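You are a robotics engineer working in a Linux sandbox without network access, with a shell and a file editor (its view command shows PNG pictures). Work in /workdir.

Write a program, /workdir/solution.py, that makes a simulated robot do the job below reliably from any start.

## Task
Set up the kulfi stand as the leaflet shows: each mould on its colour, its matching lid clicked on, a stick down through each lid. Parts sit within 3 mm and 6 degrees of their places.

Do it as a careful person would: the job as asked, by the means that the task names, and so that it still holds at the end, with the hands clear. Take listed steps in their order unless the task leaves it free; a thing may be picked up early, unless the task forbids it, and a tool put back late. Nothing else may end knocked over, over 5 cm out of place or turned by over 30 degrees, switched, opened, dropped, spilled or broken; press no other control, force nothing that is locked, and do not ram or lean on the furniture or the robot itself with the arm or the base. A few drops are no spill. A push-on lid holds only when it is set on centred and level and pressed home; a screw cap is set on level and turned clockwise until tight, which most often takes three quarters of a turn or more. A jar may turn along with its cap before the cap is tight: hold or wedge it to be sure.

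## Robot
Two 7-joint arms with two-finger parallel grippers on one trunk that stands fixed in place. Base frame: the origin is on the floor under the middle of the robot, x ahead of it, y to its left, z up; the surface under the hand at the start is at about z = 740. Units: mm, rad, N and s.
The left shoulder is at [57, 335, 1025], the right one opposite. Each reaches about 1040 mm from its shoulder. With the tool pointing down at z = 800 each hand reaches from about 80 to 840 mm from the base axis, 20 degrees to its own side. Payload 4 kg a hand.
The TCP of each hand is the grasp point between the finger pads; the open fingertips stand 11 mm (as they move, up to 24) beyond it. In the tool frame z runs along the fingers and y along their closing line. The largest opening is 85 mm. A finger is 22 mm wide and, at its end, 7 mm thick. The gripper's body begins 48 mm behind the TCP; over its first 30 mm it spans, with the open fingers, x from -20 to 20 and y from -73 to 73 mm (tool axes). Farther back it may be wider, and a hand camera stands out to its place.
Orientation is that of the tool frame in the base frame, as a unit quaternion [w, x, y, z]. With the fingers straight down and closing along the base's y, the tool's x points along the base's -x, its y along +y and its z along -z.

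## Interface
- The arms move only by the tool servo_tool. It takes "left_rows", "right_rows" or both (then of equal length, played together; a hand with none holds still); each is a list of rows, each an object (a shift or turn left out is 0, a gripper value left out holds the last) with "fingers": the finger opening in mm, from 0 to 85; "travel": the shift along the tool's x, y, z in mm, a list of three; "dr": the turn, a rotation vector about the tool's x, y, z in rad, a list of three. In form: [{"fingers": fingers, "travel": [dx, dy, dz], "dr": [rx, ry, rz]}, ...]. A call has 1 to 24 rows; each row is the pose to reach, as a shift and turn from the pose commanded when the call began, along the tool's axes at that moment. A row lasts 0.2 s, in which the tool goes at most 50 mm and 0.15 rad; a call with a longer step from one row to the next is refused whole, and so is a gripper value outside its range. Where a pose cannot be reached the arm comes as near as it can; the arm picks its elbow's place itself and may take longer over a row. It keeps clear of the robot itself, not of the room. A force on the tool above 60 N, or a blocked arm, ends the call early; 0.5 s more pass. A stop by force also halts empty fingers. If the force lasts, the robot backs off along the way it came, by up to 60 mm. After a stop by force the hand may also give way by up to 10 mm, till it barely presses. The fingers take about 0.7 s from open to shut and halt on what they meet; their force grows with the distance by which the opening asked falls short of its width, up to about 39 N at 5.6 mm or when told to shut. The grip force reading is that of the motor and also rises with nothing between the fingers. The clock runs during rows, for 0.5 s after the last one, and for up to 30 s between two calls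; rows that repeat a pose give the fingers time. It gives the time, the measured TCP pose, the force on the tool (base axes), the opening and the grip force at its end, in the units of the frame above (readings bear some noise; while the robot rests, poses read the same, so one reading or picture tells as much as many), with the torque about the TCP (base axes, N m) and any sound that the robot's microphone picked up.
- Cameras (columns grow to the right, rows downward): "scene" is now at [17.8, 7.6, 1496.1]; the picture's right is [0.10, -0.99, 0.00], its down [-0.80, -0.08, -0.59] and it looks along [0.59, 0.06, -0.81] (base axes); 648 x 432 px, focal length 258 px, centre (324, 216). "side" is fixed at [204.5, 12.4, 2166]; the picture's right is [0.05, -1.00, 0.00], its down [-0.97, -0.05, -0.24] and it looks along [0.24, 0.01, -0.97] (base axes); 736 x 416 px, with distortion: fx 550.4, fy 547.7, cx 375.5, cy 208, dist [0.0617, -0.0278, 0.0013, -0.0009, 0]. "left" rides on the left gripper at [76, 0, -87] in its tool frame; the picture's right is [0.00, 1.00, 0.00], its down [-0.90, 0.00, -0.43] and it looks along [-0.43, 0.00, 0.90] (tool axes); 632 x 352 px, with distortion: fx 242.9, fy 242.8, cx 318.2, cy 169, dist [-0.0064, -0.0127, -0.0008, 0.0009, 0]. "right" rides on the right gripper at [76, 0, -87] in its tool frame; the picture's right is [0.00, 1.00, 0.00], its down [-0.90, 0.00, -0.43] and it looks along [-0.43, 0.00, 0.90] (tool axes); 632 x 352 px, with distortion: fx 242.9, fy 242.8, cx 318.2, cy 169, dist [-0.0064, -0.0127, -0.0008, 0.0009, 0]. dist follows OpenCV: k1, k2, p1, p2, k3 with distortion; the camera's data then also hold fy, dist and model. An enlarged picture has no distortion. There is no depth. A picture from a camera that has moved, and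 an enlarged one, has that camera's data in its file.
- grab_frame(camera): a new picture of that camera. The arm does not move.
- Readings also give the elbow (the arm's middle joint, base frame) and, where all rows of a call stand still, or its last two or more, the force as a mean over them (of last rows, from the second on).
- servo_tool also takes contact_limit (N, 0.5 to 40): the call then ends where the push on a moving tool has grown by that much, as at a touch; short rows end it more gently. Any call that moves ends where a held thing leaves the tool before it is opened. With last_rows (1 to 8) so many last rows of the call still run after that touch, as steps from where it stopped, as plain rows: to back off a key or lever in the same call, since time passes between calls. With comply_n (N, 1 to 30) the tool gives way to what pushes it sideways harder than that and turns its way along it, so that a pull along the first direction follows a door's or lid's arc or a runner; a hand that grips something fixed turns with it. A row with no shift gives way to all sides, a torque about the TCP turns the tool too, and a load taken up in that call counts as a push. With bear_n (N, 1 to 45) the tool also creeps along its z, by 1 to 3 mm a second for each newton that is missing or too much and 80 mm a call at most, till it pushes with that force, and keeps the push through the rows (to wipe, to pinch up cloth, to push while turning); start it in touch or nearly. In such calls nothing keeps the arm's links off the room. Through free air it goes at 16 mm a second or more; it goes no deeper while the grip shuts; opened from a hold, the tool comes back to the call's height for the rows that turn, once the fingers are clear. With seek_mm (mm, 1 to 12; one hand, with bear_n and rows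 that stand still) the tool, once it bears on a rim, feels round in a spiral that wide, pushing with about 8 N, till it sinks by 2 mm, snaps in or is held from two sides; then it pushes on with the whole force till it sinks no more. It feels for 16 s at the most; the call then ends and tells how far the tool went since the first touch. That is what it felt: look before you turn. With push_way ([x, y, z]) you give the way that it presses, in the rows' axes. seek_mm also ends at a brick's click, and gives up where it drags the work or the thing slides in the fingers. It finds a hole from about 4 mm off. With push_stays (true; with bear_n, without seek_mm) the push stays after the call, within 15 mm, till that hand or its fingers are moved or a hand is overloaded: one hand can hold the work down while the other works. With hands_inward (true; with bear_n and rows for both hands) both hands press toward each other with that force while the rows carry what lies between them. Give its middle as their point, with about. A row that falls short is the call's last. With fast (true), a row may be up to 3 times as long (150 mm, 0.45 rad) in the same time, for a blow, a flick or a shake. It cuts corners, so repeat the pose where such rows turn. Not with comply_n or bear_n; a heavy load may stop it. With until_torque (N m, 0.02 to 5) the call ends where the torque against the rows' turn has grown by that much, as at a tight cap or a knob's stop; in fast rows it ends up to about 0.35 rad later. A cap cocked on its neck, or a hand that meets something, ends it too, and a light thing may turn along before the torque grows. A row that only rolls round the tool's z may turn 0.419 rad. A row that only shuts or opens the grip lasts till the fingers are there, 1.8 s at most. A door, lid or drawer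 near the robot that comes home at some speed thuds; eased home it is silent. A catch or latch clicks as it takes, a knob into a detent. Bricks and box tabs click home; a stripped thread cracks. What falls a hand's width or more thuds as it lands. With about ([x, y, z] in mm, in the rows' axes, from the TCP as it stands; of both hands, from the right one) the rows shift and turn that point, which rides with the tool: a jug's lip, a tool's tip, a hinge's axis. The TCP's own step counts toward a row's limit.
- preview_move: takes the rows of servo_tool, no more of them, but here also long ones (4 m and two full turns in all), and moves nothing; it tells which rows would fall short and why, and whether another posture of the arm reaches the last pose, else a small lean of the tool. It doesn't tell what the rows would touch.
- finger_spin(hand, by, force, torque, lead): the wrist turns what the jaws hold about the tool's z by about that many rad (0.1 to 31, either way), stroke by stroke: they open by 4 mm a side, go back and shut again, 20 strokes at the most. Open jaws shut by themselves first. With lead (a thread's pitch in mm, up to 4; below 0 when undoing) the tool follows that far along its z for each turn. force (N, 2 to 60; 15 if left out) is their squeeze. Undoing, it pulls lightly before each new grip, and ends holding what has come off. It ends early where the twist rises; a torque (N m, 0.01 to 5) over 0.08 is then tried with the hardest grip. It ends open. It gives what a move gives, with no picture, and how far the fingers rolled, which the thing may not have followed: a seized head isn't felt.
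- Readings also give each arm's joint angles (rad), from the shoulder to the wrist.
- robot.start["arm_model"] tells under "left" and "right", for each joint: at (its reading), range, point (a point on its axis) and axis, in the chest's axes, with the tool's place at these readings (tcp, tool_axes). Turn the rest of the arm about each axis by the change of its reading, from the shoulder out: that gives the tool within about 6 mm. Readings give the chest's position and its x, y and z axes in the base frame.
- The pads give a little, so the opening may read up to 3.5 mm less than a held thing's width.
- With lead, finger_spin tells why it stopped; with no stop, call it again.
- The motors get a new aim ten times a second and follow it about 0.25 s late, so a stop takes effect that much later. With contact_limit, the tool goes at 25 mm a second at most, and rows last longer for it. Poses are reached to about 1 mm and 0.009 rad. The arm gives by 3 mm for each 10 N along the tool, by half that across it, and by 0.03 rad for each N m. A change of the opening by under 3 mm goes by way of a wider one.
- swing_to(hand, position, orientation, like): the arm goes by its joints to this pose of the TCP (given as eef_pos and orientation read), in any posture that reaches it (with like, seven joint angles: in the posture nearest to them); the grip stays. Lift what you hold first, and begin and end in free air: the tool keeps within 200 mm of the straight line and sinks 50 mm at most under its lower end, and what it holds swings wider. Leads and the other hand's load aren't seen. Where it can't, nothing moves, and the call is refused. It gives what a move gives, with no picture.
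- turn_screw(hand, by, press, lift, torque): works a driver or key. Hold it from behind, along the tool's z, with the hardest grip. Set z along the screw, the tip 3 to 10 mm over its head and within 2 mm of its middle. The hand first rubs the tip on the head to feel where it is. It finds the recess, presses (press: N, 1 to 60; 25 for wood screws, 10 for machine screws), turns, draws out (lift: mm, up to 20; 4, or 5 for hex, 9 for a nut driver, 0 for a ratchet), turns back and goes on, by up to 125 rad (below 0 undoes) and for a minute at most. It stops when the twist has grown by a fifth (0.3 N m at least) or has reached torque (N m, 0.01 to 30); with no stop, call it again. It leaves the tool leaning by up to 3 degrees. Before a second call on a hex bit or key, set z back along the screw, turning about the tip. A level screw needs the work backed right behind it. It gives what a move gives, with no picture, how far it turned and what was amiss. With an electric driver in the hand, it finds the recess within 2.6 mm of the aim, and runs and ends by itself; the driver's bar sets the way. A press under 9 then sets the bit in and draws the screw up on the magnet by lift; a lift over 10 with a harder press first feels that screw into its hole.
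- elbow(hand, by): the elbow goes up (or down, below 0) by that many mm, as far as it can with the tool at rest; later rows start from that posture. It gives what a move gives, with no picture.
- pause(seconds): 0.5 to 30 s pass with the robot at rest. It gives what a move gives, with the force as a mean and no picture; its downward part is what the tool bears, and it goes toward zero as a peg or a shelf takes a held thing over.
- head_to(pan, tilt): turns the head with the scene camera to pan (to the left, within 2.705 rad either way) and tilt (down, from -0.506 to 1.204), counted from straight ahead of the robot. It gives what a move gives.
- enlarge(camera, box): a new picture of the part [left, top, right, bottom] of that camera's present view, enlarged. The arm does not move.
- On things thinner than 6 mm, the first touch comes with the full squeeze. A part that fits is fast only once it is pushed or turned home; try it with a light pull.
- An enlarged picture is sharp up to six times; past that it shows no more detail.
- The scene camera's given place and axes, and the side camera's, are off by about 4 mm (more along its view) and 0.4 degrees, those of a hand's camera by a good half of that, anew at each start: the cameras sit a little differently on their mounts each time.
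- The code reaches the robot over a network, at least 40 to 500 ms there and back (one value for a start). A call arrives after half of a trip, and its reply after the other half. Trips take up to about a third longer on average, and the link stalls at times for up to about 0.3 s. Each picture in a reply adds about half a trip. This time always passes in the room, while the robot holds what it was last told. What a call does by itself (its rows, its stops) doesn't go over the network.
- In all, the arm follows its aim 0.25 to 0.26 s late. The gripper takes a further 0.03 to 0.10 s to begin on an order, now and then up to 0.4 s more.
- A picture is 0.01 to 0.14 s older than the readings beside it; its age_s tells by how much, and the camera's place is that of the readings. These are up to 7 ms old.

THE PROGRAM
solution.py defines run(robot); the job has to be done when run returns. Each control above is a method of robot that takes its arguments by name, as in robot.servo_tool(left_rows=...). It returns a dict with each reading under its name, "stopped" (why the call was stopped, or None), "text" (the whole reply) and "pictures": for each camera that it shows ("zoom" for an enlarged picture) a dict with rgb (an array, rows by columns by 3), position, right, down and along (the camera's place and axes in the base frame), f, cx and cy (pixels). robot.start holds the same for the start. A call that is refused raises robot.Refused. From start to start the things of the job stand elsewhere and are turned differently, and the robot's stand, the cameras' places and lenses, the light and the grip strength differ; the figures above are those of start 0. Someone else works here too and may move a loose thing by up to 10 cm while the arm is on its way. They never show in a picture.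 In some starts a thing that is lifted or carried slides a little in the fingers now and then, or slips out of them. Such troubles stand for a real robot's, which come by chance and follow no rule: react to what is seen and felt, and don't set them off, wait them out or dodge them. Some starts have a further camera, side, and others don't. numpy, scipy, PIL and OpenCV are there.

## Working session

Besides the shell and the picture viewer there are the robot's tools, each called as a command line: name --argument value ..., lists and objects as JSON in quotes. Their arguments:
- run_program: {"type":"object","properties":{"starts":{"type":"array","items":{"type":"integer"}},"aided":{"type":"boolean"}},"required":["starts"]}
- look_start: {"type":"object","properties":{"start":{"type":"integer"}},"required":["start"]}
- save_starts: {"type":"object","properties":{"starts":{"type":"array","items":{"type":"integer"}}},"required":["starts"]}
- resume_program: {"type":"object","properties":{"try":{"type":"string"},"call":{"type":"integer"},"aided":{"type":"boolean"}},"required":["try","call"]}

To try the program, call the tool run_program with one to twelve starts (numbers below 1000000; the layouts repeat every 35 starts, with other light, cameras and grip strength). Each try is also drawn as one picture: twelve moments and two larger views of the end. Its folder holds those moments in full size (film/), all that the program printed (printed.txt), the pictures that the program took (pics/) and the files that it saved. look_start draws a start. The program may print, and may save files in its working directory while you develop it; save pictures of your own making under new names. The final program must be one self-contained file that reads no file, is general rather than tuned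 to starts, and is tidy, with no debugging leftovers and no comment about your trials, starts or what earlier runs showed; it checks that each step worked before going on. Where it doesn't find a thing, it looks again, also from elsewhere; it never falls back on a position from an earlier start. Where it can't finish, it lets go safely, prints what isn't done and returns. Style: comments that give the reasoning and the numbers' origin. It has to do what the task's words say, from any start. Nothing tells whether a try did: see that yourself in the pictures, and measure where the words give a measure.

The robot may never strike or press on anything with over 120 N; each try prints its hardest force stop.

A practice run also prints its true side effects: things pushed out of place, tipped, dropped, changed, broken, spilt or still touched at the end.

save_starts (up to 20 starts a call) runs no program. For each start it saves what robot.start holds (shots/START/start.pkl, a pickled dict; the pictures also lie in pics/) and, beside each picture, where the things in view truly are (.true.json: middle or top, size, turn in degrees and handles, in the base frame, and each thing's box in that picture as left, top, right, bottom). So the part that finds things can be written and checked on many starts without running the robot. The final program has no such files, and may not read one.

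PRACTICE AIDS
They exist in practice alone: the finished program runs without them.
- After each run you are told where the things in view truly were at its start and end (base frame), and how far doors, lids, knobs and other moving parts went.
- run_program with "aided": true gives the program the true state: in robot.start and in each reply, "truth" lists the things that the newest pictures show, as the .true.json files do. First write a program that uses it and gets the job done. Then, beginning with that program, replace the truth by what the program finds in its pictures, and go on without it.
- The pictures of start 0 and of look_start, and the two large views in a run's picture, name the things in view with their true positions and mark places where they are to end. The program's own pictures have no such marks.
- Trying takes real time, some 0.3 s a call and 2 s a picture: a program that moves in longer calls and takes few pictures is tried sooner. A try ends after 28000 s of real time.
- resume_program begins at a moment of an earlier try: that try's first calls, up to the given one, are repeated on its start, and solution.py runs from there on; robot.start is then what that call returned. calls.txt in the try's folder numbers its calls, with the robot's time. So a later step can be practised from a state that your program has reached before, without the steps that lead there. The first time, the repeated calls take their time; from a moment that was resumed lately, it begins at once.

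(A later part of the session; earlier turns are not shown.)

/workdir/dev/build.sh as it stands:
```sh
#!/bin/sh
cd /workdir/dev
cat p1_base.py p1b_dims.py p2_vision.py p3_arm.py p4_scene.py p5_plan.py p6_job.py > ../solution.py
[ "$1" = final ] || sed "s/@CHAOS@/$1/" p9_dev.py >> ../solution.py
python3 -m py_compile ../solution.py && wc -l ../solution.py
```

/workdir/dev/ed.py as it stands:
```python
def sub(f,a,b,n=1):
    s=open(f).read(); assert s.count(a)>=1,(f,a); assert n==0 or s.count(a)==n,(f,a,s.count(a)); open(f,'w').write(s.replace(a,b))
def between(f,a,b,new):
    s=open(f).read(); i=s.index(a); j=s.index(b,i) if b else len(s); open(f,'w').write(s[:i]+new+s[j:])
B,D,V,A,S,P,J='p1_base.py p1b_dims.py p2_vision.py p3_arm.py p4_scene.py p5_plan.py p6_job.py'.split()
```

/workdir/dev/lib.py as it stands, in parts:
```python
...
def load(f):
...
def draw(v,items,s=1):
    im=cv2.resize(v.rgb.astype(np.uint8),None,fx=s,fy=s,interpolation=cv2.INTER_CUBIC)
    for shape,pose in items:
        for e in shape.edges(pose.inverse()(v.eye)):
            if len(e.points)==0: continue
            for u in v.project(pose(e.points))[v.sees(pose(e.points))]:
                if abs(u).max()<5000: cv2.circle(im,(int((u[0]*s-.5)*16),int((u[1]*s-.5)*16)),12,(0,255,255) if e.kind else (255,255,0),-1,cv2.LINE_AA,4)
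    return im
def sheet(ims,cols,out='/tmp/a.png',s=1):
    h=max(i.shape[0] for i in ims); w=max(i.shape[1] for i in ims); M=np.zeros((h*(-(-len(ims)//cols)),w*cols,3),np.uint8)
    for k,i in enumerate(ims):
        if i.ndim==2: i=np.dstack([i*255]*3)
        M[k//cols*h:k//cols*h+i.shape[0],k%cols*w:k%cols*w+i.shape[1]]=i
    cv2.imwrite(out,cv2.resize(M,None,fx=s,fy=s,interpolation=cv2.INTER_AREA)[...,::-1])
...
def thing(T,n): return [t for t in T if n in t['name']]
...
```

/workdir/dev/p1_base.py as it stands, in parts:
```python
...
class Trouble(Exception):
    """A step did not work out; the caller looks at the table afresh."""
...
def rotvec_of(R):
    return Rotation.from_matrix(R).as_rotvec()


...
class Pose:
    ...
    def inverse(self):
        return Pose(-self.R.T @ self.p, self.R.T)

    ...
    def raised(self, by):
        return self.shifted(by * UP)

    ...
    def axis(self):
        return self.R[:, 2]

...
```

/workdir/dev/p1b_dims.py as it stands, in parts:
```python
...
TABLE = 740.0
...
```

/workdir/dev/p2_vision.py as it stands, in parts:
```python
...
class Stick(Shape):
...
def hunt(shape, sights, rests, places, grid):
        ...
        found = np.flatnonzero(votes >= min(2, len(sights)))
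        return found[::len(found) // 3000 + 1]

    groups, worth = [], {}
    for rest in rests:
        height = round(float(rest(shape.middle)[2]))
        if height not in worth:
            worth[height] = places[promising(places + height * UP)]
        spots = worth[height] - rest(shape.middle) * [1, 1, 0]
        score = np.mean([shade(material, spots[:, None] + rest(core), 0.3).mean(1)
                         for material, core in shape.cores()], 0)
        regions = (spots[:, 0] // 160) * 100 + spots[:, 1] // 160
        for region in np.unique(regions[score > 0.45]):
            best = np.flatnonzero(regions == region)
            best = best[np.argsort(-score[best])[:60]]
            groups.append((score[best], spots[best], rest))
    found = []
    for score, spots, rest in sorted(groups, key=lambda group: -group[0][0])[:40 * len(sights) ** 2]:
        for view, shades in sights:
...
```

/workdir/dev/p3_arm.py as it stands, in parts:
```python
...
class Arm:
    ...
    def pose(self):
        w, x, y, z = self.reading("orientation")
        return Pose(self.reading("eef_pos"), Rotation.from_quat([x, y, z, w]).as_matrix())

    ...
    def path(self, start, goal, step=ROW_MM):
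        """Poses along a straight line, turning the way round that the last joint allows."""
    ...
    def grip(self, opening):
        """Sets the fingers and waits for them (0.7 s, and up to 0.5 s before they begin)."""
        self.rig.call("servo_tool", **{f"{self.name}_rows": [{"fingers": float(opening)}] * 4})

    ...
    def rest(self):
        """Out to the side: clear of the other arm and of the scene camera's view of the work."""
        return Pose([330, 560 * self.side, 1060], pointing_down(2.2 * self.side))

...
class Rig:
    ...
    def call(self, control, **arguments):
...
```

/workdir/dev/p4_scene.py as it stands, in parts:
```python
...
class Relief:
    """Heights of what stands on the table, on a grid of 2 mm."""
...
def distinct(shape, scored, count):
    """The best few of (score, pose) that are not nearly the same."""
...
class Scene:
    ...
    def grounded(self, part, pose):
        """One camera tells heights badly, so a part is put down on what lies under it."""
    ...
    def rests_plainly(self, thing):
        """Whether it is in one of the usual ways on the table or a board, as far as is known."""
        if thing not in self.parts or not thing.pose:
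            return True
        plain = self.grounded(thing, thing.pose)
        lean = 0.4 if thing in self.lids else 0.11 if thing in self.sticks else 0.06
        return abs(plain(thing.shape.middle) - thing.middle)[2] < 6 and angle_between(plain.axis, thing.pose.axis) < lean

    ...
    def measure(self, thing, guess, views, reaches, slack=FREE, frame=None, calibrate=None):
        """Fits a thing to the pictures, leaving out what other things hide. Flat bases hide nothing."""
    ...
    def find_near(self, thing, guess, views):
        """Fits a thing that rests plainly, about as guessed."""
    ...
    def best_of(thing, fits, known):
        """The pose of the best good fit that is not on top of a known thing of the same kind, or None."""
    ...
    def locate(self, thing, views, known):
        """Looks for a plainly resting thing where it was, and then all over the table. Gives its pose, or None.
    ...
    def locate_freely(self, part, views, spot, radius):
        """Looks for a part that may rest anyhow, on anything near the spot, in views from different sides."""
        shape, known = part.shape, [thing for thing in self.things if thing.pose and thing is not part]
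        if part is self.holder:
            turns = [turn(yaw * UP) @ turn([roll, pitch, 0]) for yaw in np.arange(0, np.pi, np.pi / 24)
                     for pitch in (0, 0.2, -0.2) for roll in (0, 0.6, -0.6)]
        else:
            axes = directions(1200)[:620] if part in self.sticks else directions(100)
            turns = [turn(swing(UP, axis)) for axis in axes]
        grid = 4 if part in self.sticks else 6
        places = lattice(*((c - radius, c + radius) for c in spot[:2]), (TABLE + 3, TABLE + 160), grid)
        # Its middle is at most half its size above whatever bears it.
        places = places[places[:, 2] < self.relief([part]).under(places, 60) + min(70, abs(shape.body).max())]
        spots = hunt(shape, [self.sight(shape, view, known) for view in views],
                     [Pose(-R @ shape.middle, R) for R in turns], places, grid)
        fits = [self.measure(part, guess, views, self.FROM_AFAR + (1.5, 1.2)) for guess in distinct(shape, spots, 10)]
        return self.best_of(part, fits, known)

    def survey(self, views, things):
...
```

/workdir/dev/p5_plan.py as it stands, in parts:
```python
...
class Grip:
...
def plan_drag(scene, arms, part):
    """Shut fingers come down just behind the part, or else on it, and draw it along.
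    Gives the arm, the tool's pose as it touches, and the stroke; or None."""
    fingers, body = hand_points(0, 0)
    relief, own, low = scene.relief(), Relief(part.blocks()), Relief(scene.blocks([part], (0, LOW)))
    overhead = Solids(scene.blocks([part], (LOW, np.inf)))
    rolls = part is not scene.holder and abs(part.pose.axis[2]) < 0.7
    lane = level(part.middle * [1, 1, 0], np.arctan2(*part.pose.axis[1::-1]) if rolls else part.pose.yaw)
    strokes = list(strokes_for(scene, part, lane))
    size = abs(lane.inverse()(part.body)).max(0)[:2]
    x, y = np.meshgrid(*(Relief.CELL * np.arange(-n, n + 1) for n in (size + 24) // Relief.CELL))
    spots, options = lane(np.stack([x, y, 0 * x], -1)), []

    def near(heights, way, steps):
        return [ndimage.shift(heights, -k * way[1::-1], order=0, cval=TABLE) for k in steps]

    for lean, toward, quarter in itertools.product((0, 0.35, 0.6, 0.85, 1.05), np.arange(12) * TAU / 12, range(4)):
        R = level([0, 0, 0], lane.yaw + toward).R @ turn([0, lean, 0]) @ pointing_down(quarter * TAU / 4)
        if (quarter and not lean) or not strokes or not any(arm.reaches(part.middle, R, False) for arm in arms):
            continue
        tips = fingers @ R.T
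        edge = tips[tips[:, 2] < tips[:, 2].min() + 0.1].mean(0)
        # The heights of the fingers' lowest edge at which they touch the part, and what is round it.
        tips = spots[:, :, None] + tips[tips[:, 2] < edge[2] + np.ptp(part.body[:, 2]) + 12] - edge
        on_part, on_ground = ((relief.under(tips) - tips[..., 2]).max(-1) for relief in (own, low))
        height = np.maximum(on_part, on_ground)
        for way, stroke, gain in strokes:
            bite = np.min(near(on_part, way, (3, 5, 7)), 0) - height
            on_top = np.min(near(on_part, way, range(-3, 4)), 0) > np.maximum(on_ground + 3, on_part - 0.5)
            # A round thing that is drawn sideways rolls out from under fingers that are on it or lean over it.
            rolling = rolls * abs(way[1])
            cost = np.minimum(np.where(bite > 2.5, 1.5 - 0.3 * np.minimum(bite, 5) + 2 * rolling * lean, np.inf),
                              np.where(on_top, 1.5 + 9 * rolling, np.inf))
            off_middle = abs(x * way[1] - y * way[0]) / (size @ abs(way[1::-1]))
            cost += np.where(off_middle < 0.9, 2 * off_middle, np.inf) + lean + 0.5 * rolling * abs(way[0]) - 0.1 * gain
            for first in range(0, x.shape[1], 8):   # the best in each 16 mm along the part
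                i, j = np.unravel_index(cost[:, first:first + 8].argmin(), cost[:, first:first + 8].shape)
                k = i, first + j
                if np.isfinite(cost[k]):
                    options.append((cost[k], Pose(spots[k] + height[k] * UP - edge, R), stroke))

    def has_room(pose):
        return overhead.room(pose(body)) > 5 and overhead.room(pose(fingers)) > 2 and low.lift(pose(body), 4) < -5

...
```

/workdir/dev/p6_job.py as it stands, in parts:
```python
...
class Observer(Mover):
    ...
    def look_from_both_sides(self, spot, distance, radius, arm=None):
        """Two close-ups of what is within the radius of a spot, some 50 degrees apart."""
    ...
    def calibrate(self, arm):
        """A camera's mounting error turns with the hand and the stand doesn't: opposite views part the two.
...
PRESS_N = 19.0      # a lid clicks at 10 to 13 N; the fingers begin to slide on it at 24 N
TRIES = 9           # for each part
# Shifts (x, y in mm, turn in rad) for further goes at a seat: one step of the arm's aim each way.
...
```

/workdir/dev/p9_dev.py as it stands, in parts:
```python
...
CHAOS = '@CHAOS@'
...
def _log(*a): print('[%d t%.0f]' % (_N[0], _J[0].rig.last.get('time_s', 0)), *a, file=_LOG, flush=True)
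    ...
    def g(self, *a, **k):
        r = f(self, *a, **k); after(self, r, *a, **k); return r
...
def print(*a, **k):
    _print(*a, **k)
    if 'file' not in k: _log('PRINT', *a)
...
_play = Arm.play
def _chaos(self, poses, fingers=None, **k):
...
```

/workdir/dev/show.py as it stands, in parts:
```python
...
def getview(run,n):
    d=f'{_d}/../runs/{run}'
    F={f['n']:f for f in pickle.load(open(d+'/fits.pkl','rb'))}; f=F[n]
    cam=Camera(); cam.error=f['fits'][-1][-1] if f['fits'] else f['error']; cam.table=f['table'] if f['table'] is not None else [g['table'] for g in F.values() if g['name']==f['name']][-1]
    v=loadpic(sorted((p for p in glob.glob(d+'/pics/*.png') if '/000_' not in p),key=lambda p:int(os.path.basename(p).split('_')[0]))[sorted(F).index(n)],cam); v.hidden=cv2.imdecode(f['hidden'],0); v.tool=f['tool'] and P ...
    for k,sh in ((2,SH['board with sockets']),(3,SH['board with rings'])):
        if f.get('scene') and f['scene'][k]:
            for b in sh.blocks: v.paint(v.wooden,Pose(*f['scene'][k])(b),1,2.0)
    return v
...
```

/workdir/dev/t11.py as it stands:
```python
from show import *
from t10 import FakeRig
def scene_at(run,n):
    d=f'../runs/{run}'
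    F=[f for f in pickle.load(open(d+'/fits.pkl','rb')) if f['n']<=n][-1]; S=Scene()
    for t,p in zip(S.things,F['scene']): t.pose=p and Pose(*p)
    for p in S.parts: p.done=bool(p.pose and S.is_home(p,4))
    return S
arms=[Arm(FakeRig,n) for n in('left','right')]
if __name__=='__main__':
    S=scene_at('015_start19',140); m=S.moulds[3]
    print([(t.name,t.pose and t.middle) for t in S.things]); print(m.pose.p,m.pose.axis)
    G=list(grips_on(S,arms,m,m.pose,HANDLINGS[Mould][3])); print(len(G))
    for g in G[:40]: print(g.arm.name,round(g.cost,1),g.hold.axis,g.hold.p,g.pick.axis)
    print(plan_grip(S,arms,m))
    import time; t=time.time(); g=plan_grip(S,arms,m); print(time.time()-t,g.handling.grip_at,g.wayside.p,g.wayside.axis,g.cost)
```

```bash
cd /workdir/dev; python3 - <<'E'
from ed import *
sub(V,"""        spots = worth[height] - rest(shape.middle) * [1, 1, 0]
""","""        spots = worth[height] - rest(shape.middle) * [1, 1, 0]
        spots = spots[spots[:, 2] + rest(shape.body)[:, 2].min() > TABLE - grid]
""")
sub(S,"""        fits = [self.measure(part, guess, views, self.FROM_AFAR + (1.5, 1.2)) for guess in distinct(shape, spots, 10)]
        return self.best_of(part, fits, known)
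""","""        guesses = distinct(shape, spots, 10)
        fits = [self.measure(part, guess, views, self.FROM_AFAR + (1.5, 1.2)) for guess in guesses]
        if part in self.sticks:   # the slope of one that lies in line with the cameras hardly shows
            fits += [self.find_near(part, self.grounded(part, guess), views) for guess in guesses if guess.axis[2] < 0.5]
        return self.best_of(part, [f for f in fits if f.pose(shape.body)[:, 2].min() > TABLE - 5], known)
""")
sub(P,"""        height = np.maximum(on_part, on_ground)
""","""        height, surely = np.maximum(on_part, on_ground), ndimage.grey_erosion(on_part, 5)   # even if 4 mm off
""")
sub(P,"""            bite = np.min(near(on_part, way, (3, 5, 7)), 0) - height
            on_top = np.min(near(on_part, way, range(-3, 4)), 0) > np.maximum(on_ground + 3, on_part - 0.5)
""","""            bite = np.min([ndimage.shift(surely, -k * way[1::-1], order=0, cval=TABLE) for k in (4, 6, 8)], 0) - height
            on_top = surely > np.maximum(on_ground + 3, on_part - 1)
""")
sub(P,"""    def near(heights, way, steps):
        return [ndimage.shift(heights, -k * way[1::-1], order=0, cval=TABLE) for k in steps]

""","")
sub(P,"np.where(on_top, 1.5 + 9 * rolling, np.inf))","np.where(on_top, 1.5 + 4 * rolls + 9 * rolling, np.inf))")
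sub(P,"""            off_middle = abs(x * way[1] - y * way[0]) / (size @ abs(way[1::-1]))
            cost += np.where(off_middle < 0.9, 2 * off_middle, np.inf) + lean + 0.5 * rolling * abs(way[0]) - 0.1 * gain
""","""            off_middle = abs(x * way[1] - y * way[0]) / (size @ abs(way[1::-1]) + 6)
            cost += 2 * off_middle + lean - 0.1 * gain
""")
sub(P,"for n in (size + 24) // Relief.CELL","for n in (size + 28) // Relief.CELL")
sub(J,"TRIES = 9 ","TRIES = 11")
E
cat > /tmp/d.py <<'E'
import sys,time; sys.path.insert(0,'/workdir/dev')
from t11 import *
F=pickle.load(open('../runs/018_start9/fits.pkl','rb')); print([(f['n'],f['name']) for f in F][:14])
S=scene_at('018_start9',22); st=S.sticks[3]; st.pose=None
V=[getview('018_start9',f['n']) for f in F if 17<f['n']<=22]
t=time.time(); p=S.locate_freely(st,V,np.array([600,-40,780.]),190); print(p(Stick.middle),p.axis,time.time()-t)
st.pose=S.grounded(st,p); a,s,k=plan_drag(S,arms,st); print(a.name,s([0,0,25]),s.axis,k)
sheet([draw(v,[(st.shape,p)]) for v in V],2)
E
python3 /tmp/d.py; (timeout 500 python3 t12.py stick 0 50 > /tmp/s.txt 2>&1 &  timeout 500 python3 t12.py stick 50 100 > /tmp/l.txt 2>&1; wait); cat /tmp/s.txt /tmp/l.txt | cut -c1-170
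```

```text
[(4, 'scene'), (5, 'scene'), (6, 'scene'), (7, 'scene'), (10, 'left'), (11, 'left'), (14, 'scene'), (15, 'scene'), (16, 'scene'), (17, 'scene'), (19, 'left'), (22, 'left'), (26, 'left'), (27, 'left')]
3 layout 16 yaw -90 rel [ 36. -32.   3.] [-1.    0.05 -0.  ] SHOVE 15s False left [ 16. -27.  12.] [-0.4   0.77 -0.5 ] [139.85  -6.49   0.  ]
7 layout 18 yaw 0 rel [-121.  -32.    3.] [-0.96 -0.26  0.  ] SHOVE 8s True left [-174.  -28.  -11.] [ 0.  0. -1.] [ 23.84 -86.79   0.  ]
11 layout 2 yaw -20 rel [-207.  -21.   -2.] [-1.    0.01 -0.08] SHOVE 9s True right [-191.   -1.  -11.] [ 0.  0. -1.] [ -0.9  -79.99   0.  ]
14 layout 3 yaw -90 rel [158. -25.  -0.] [ 0.3  -0.95 -0.1 ] SHOVE 14s True left [153. -56.  -6.] [ 0.  0. -1.] [ 80.98 -74.44   0.  ]
20 layout 17 yaw -90 rel [10. 29.  3.] [ 0.98 -0.18  0.  ] NONE 15s True
21 layout 6 yaw 8 rel [-181.   -3.   -0.] [-0.97  0.21 -0.1 ] SHOVE 8s True left [-177.   14.  -11.] [ 0.  0. -1.] [-19.34 -87.9    0.  ]
24 layout 7 yaw -12 rel [45. 26.  5.] [ 0.99 -0.17  0.03] SHOVE 12s True left [-32.  25.  11.] [-0.12 -0.74 -0.66] [74.95 27.99  0.  ]
31 layout 10 yaw -90 rel [-12.  54.  -8.] [-1.   -0.05  0.  ] SHOVE 7s False left [26. 58. -5.] [ 0.  0. -1.] [129.81   7.08   0.  ]
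32 layout 17 yaw -90 rel [-78. -46.   3.] [0.17 0.97 0.15] SHOVE 14s True right [-102.  -80.   -5.] [ 0.  0. -1.] [  44.47 -122.16    0.  ]
34 layout 1 yaw -90 rel [ -7. -15.   5.] [0.68 0.73 0.06] SHOVE 12s True right [-56. -67.  12.] [ 0.  0. -1.] [ -95.37 -102.49    0.  ]
37 layout 3 yaw -90 rel [89. 67.  0.] [-0.31 -0.95  0.11] NONE 0s True
38 layout 4 yaw -90 rel [59. 19.  3.] [-0.25  0.97 -0.  ] SHOVE 9s True left [ 77. -52.   3.] [-0.08  0.33 -0.94] [  34.41 -135.7     0.  ]
45 layout 18 yaw 0 rel [ 42. -62.   0.] [-0.47 -0.87 -0.12] SHOVE 12s True right [ 26. -58.   0.] [ 0.  0. -1.] [ 57.74 -93.63   0.  ]
46 layout 10 yaw -90 rel [ 54. -82.  -1.] [-0.51  0.86  0.09] SHOVE 12s True left [ 65. -77.  -3.] [ 0.  0. -1.] [-44.21 -78.39   0.  ]
48 layout 2 yaw -20 rel [12. 29.  3.] [-1.   -0.07 -0.  ] SHOVE 13s True left [69. 25. 14.] [ 0.05 -0.75 -0.66] [139.66   9.75   0.  ]
stick direct, detour, shove, none [7, 28, 13, 2]
51 layout 7 yaw -12 rel [-122.  -23.    3.] [-0.  1. -0.] SHOVE 8s True right [-122.  -63.    6.] [ 0.  0. -1.] [   0.04 -140.      0.  ]
59 layout 15 yaw 12 rel [-54. -66.  -8.] [ 0.98 -0.22  0.  ] SHOVE 8s False right [-17. -57.  -8.] [-0.1   0.33 -0.94] [-40.52 -44.25   0.  ]
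64 layout 10 yaw -90 rel [-154.  -26.    3.] [-0.49 -0.87 -0.  ] SHOVE 7s True left [-188.  -87.    6.] [ 0.  0. -1.] [ -9.84 -17.41   0.  ]
71 layout 19 yaw -90 rel [59. 35.  3.] [-0.28  0.96  0.  ] SHOVE 7s True right [60. 88. -2.] [ 0.  0. -1.] [-21.75  20.66   0.  ]
74 layout 3 yaw -90 rel [ 74. -61.  -8.] [-1.   -0.04 -0.  ] SHOVE 8s False left [152. -56. -11.] [ 0.  0. -1.] [-67.83 -42.41   0.  ]
75 layout 13 yaw -90 rel [81. 36.  3.] [ 1.    0.01 -0.  ] SHOVE 10s False right [154.  22.  -5.] [-0.56 -0.01 -0.83] [-0.66 70.    0.  ]
76 layout 11 yaw 174 rel [97. 75. -0.] [ 0.45 -0.88  0.1 ] SHOVE 11s True left [77. 76. -5.] [ 0.  0. -1.] [109.87  -5.37   0.  ]
77 layout 1 yaw -90 rel [-73.  46.   3.] [-0.63 -0.76  0.15] SHOVE 11s True left [-28.  72.   5.] [ 0.  0. -1.] [-20.97  56.22   0.  ]
80 layout 18 yaw 0 rel [ 42. -82.  -1.] [0.16 0.98 0.1 ] SHOVE 9s True right [ 29. -72.  -3.] [ 0.  0. -1.] [ 92.77 -76.12   0.  ]
83 layout 14 yaw -34 rel [-85. -72.  -1.] [-0.54  0.83  0.1 ] SHOVE 12s True left [-64. -71. -11.] [ 0.  0. -1.] [-109.84   -5.98    0.  ]
85 layout 14 yaw -34 rel [-142.  -24.    3.] [ 0.08  1.   -0.  ] SHOVE 7s True left [-130.  -73.   -5.] [ 0.  0. -1.] [-74.05  51.15   0.  ]
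88 layout 10 yaw -90 rel [ 83. -28.   3.] [-0.99  0.1   0.  ] SHOVE 11s True left [142. -18.   9.] [-0.61  0.44 -0.66] [-58.53 -81.08   0.  ]
89 layout 17 yaw -90 rel [-211.   66.    2.] [ 0.58  0.81 -0.  ] SHOVE 7s False left [-249.    2.    8.] [ 0.28 -0.2  -0.94] [ -81.48 -113.85    0.  ]
90 layout 13 yaw -90 rel [-36. -22.   6.] [-0.71  0.7   0.1 ] SHOVE 11s True left [  4. -61.  16.] [ 0.  0. -1.] [ 99.24 -98.75   0.  ]
92 layout 8 yaw 172 rel [-73. -29.   3.] [-1.    0.01  0.  ] SHOVE 12s True left [-123.  -21.   14.] [ 0.01  0.75 -0.66] [-90.     0.68   0.  ]
93 layout 19 yaw -90 rel [-29.  40.   4.] [-0.35  0.93 -0.12] SHOVE 12s True left [-52.  68.   3.] [ 0.  0. -1.] [19.11 23.13  0.  ]
95 layout 8 yaw 172 rel [-53. -36.   3.] [1.   0.05 0.  ] SHOVE 14s False left [-115.  -30.   12.] [-0.03  0.56 -0.83] [-99.87  -5.12   0.  ]
96 layout 16 yaw -90 rel [ -4. -29.   3.] [-0.98 -0.2  -0.  ] SHOVE 9s True left [-87. -32.   6.] [-0.58  0.65 -0.5 ] [ 73.04 -82.25   0.  ]
98 layout 6 yaw 8 rel [-92.  30.   3.] [0.99 0.12 0.  ] SHOVE 14s True left [-35.  46.   3.] [ 0.04 -0.34 -0.94] [104.14  77.81   0.  ]
stick direct, detour, shove, none [8, 23, 19, 0]Traceback (most recent call last):
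  File "/tmp/d.py", line 6, in <module>
    t=time.time(); p=S.locate_freely(st,V,np.array([600,-40,780.]),190); print(p(Stick.middle),p.axis,time.time()-t)
                     ~~~~~~~~~~~~~~~^^^^^^^^^^^^^^^^^^^^^^^^^^^^^^^^^^^
  File "<string>", line 1280, in locate_freely
  File "<string>", line 521, in hunt
  File "<string>", line 513, in promising
  File "<string>", line 248, in read
IndexError: index 356 is out of bounds for axis 0 with size 351
```

View /tmp/a.png

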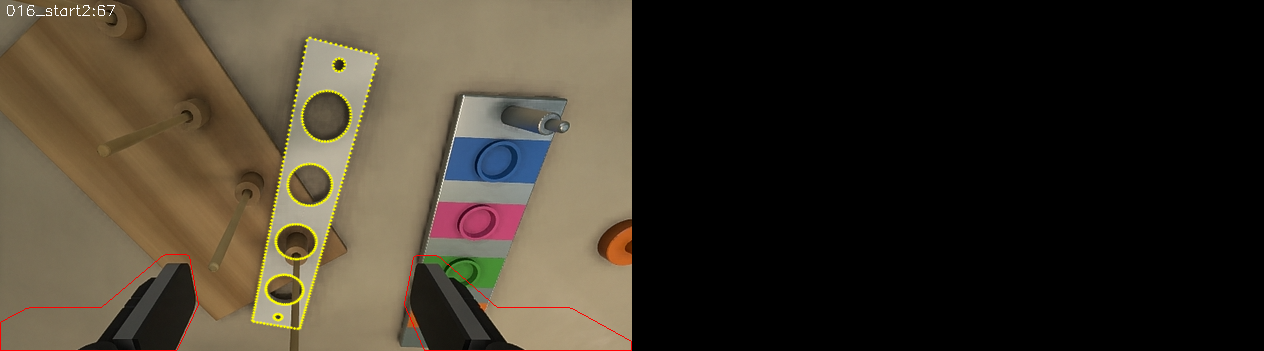

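```bash
cd /workdir/dev; sed -i 's/\[sorted(F).index(n)\],cam)/[sorted(F).index(n)-len(F)],cam)/' show.py; python3 /tmp/d.py
```

```text
[(4, 'scene'), (5, 'scene'), (6, 'scene'), (7, 'scene'), (10, 'left'), (11, 'left'), (14, 'scene'), (15, 'scene'), (16, 'scene'), (17, 'scene'), (19, 'left'), (22, 'left'), (26, 'left'), (27, 'left')]Traceback (most recent call last):
  File "/tmp/d.py", line 6, in <module>
    t=time.time(); p=S.locate_freely(st,V,np.array([600,-40,780.]),190); print(p(Stick.middle),p.axis,time.time()-t)
                                                                               ~^^^^^^^^^^^^^^
TypeError: 'NoneType' object is not callable
```

```bash
cd /workdir/dev; grep "fit \(19\|22\)" ../runs/018_start9/log.txt | cut -c1-170; python3 show.py m=bamboo 018_start9:19,22
```

```text
[22 t689]     fit 19 stick for the blue mould [736.4 215.1 796. ] d [-1.9 -0.8 -3. ] tilt 24.5 sup 0.55 fill 0.60 n 211
[22 t689]     fit 19 stick for the blue mould [628.7  -4.6 694. ] d [ -9.6 -16.6 -57. ] tilt 21.7 sup 0.41 fill 0.30 n 213
[22 t689]     fit 19 stick for the blue mould [685.  218.9 830. ] d [-1.4  3.   7. ] tilt 26.3 sup 0.37 fill 0.29 n 290
[22 t689]     fit 19 stick for the blue mould [643.1  27.6 822.5] d [ 0.8  7.7 39.5] tilt 12.2 sup 0.46 fill 0.52 n 262
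[22 t689]     fit 19 stick for the blue mould [619.1 -27.8 711.1] d [-23.3 -47.8 -59.9] tilt 41.9 sup 0.16 fill 0.06 n 164
[22 t689]     fit 19 stick for the blue mould [737.2 191.6 757.5] d [-5.1 -8.3 -5.5] tilt 13.1 sup 0.23 fill 0.19 n 174
[22 t689]     fit 19 stick for the blue mould [629.7 -36.9 720.7] d [ -8.6 -52.8 -30.3] tilt 60.2 sup 0.84 fill 0.74 n 174
[22 t689]     fit 19 stick for the blue mould [733.7 252.  798.7] d [  3.3  20.  -32.3] tilt 34.1 sup 0.22 fill 0.17 n 291
[22 t689]     fit 19 stick for the blue mould [737.3 195.7 741.4] d [-1.   3.8 -5.6] tilt 19.9 sup 0.22 fill 0.33 n 199
```

View /tmp/a.png

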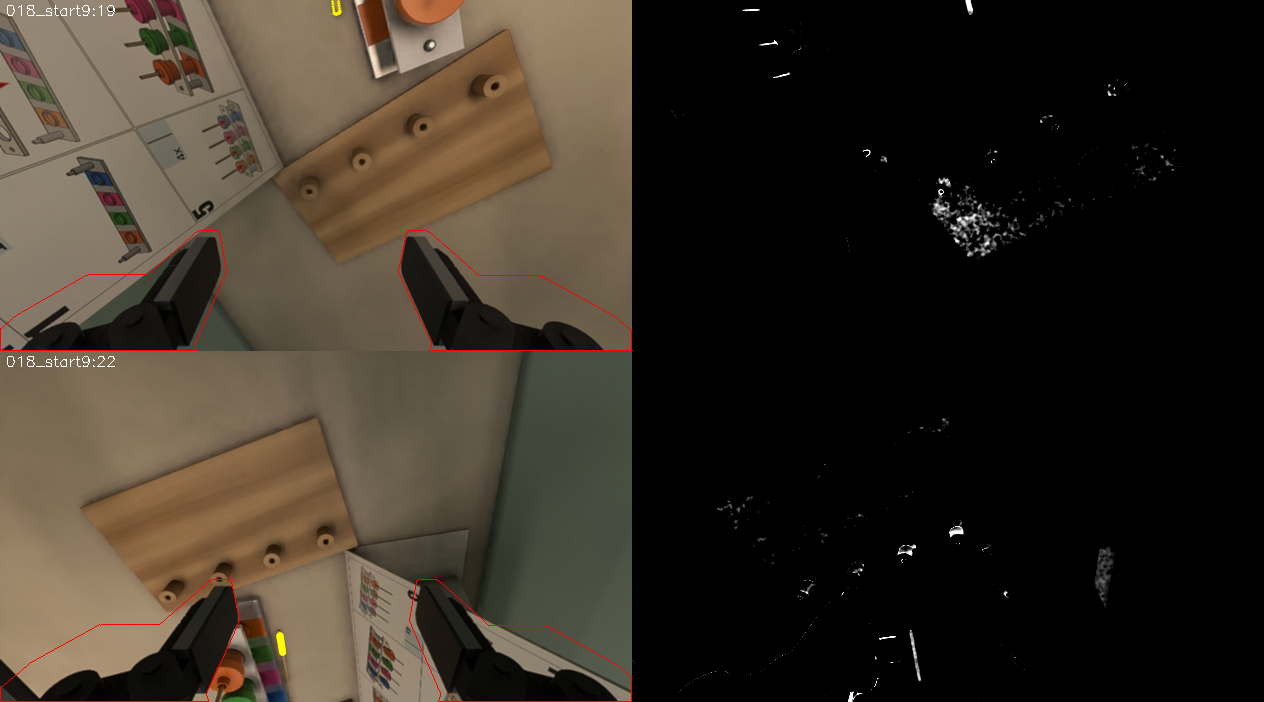

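```bash
cd /workdir/dev; python3 - <<'E'
from ed import *
between(J,"    def search(self, thing):","    def calibrate(",'''    def look_for(self, thing, spot):
        """The thing's pose if it is near this spot, else None."""
        scene, radius = self.scene, 190
        spot = np.r_[np.clip(spot[:2], (330, -560), (780, 560)), TABLE + 40]   # where the hands get to
        views = self.look_from_both_sides(spot, 330, radius)
        if thing in scene.parts:
            return scene.locate_freely(thing, views, spot, radius)
        return scene.locate(thing, views, [other for other in scene.things if other.pose and other is not thing])

    def search(self, thing):
        """Looks with a hand camera: where the thing seems to be, where it went astray, and then all over."""
        scene, visited = self.scene, []
        spots = [thing.pose and thing.middle, thing.astray, scene.stand.pose and scene.stand.middle]
        sweep = [(x, y) for k, y in enumerate((-480, -160, 160, 480)) for x in (400, 700)[::(-1) ** k]]
        for spot in [np.array(spot[:2], float) for spot in spots + sweep if spot is not None]:
            if any(np.linalg.norm(spot - other) < 60 for other in visited):
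                continue
            visited.append(spot)
            pose = self.look_for(thing, spot)
            if pose and np.linalg.norm(pose(thing.shape.middle)[:2] - spot) > 130:
                pose = self.look_for(thing, pose(thing.shape.middle))   # it was only at the pictures' edge
            if pose:
                thing.pose, thing.astray = pose, None
                if thing in scene.sticks and scene.rests_plainly(thing):
                    thing.pose = scene.grounded(thing, pose)
                return
        thing.misses += 1
        raise Trouble(f"the {thing.name} is not to be seen")

''')
between('p9_dev.py',"def _chaos(","Arm.play = _chaos",'''def _chaos(self, poses, fingers=None, **k):
    J = _J[0]; g = J.held
    if g and g.arm is self and not k and not g.part.clicked:
        if g.part.name not in J.dropped:
            J.dropped.add(g.part.name)
            odds = dict(c.split(':') for c in CHAOS.split(',') if ':' in c)
            if J.rng.random() < float(odds.get(type(g.part.shape).__name__.lower(), 0)): g.drop_in = int(J.rng.integers(3, 30))
        if getattr(g, 'drop_in', None) is not None and np.linalg.norm(poses[-1].p - self.aim.p) > 5:
            n = g.drop_in
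            if n >= min(len(poses), 20): g.drop_in = max(0, n - len(poses))
            else:
                g.drop_in = None; rows = []; todo = poses[:n + 3]
                for i, pose in enumerate(todo):
                    step = self.aim.inverse() * pose
                    rows.append({"travel": step.p.tolist(), "dr": rotvec_of(step.R).tolist(), "fingers": 0.0 if i < n else min(85, g.handling.width + 14)})
                J.rig.call("servo_tool", **{f"{self.name}_rows": rows + rows[-1:] * 2}); self.aim = todo[-1]
                _log('CHAOS drop', g.part.name, self.pose.p); self.aim = self.aim.raised(0); _play(self, self.path(self.aim, self.aim.raised(35))); self.grip(0)
                return 'chaos: the held thing left the tool'
    return _play(self, poses, fingers, **k)
''')
E
./build.sh "lid:0.55,holder:0.8,mould:0.15"
```

```text
2387 ../solution.py
```

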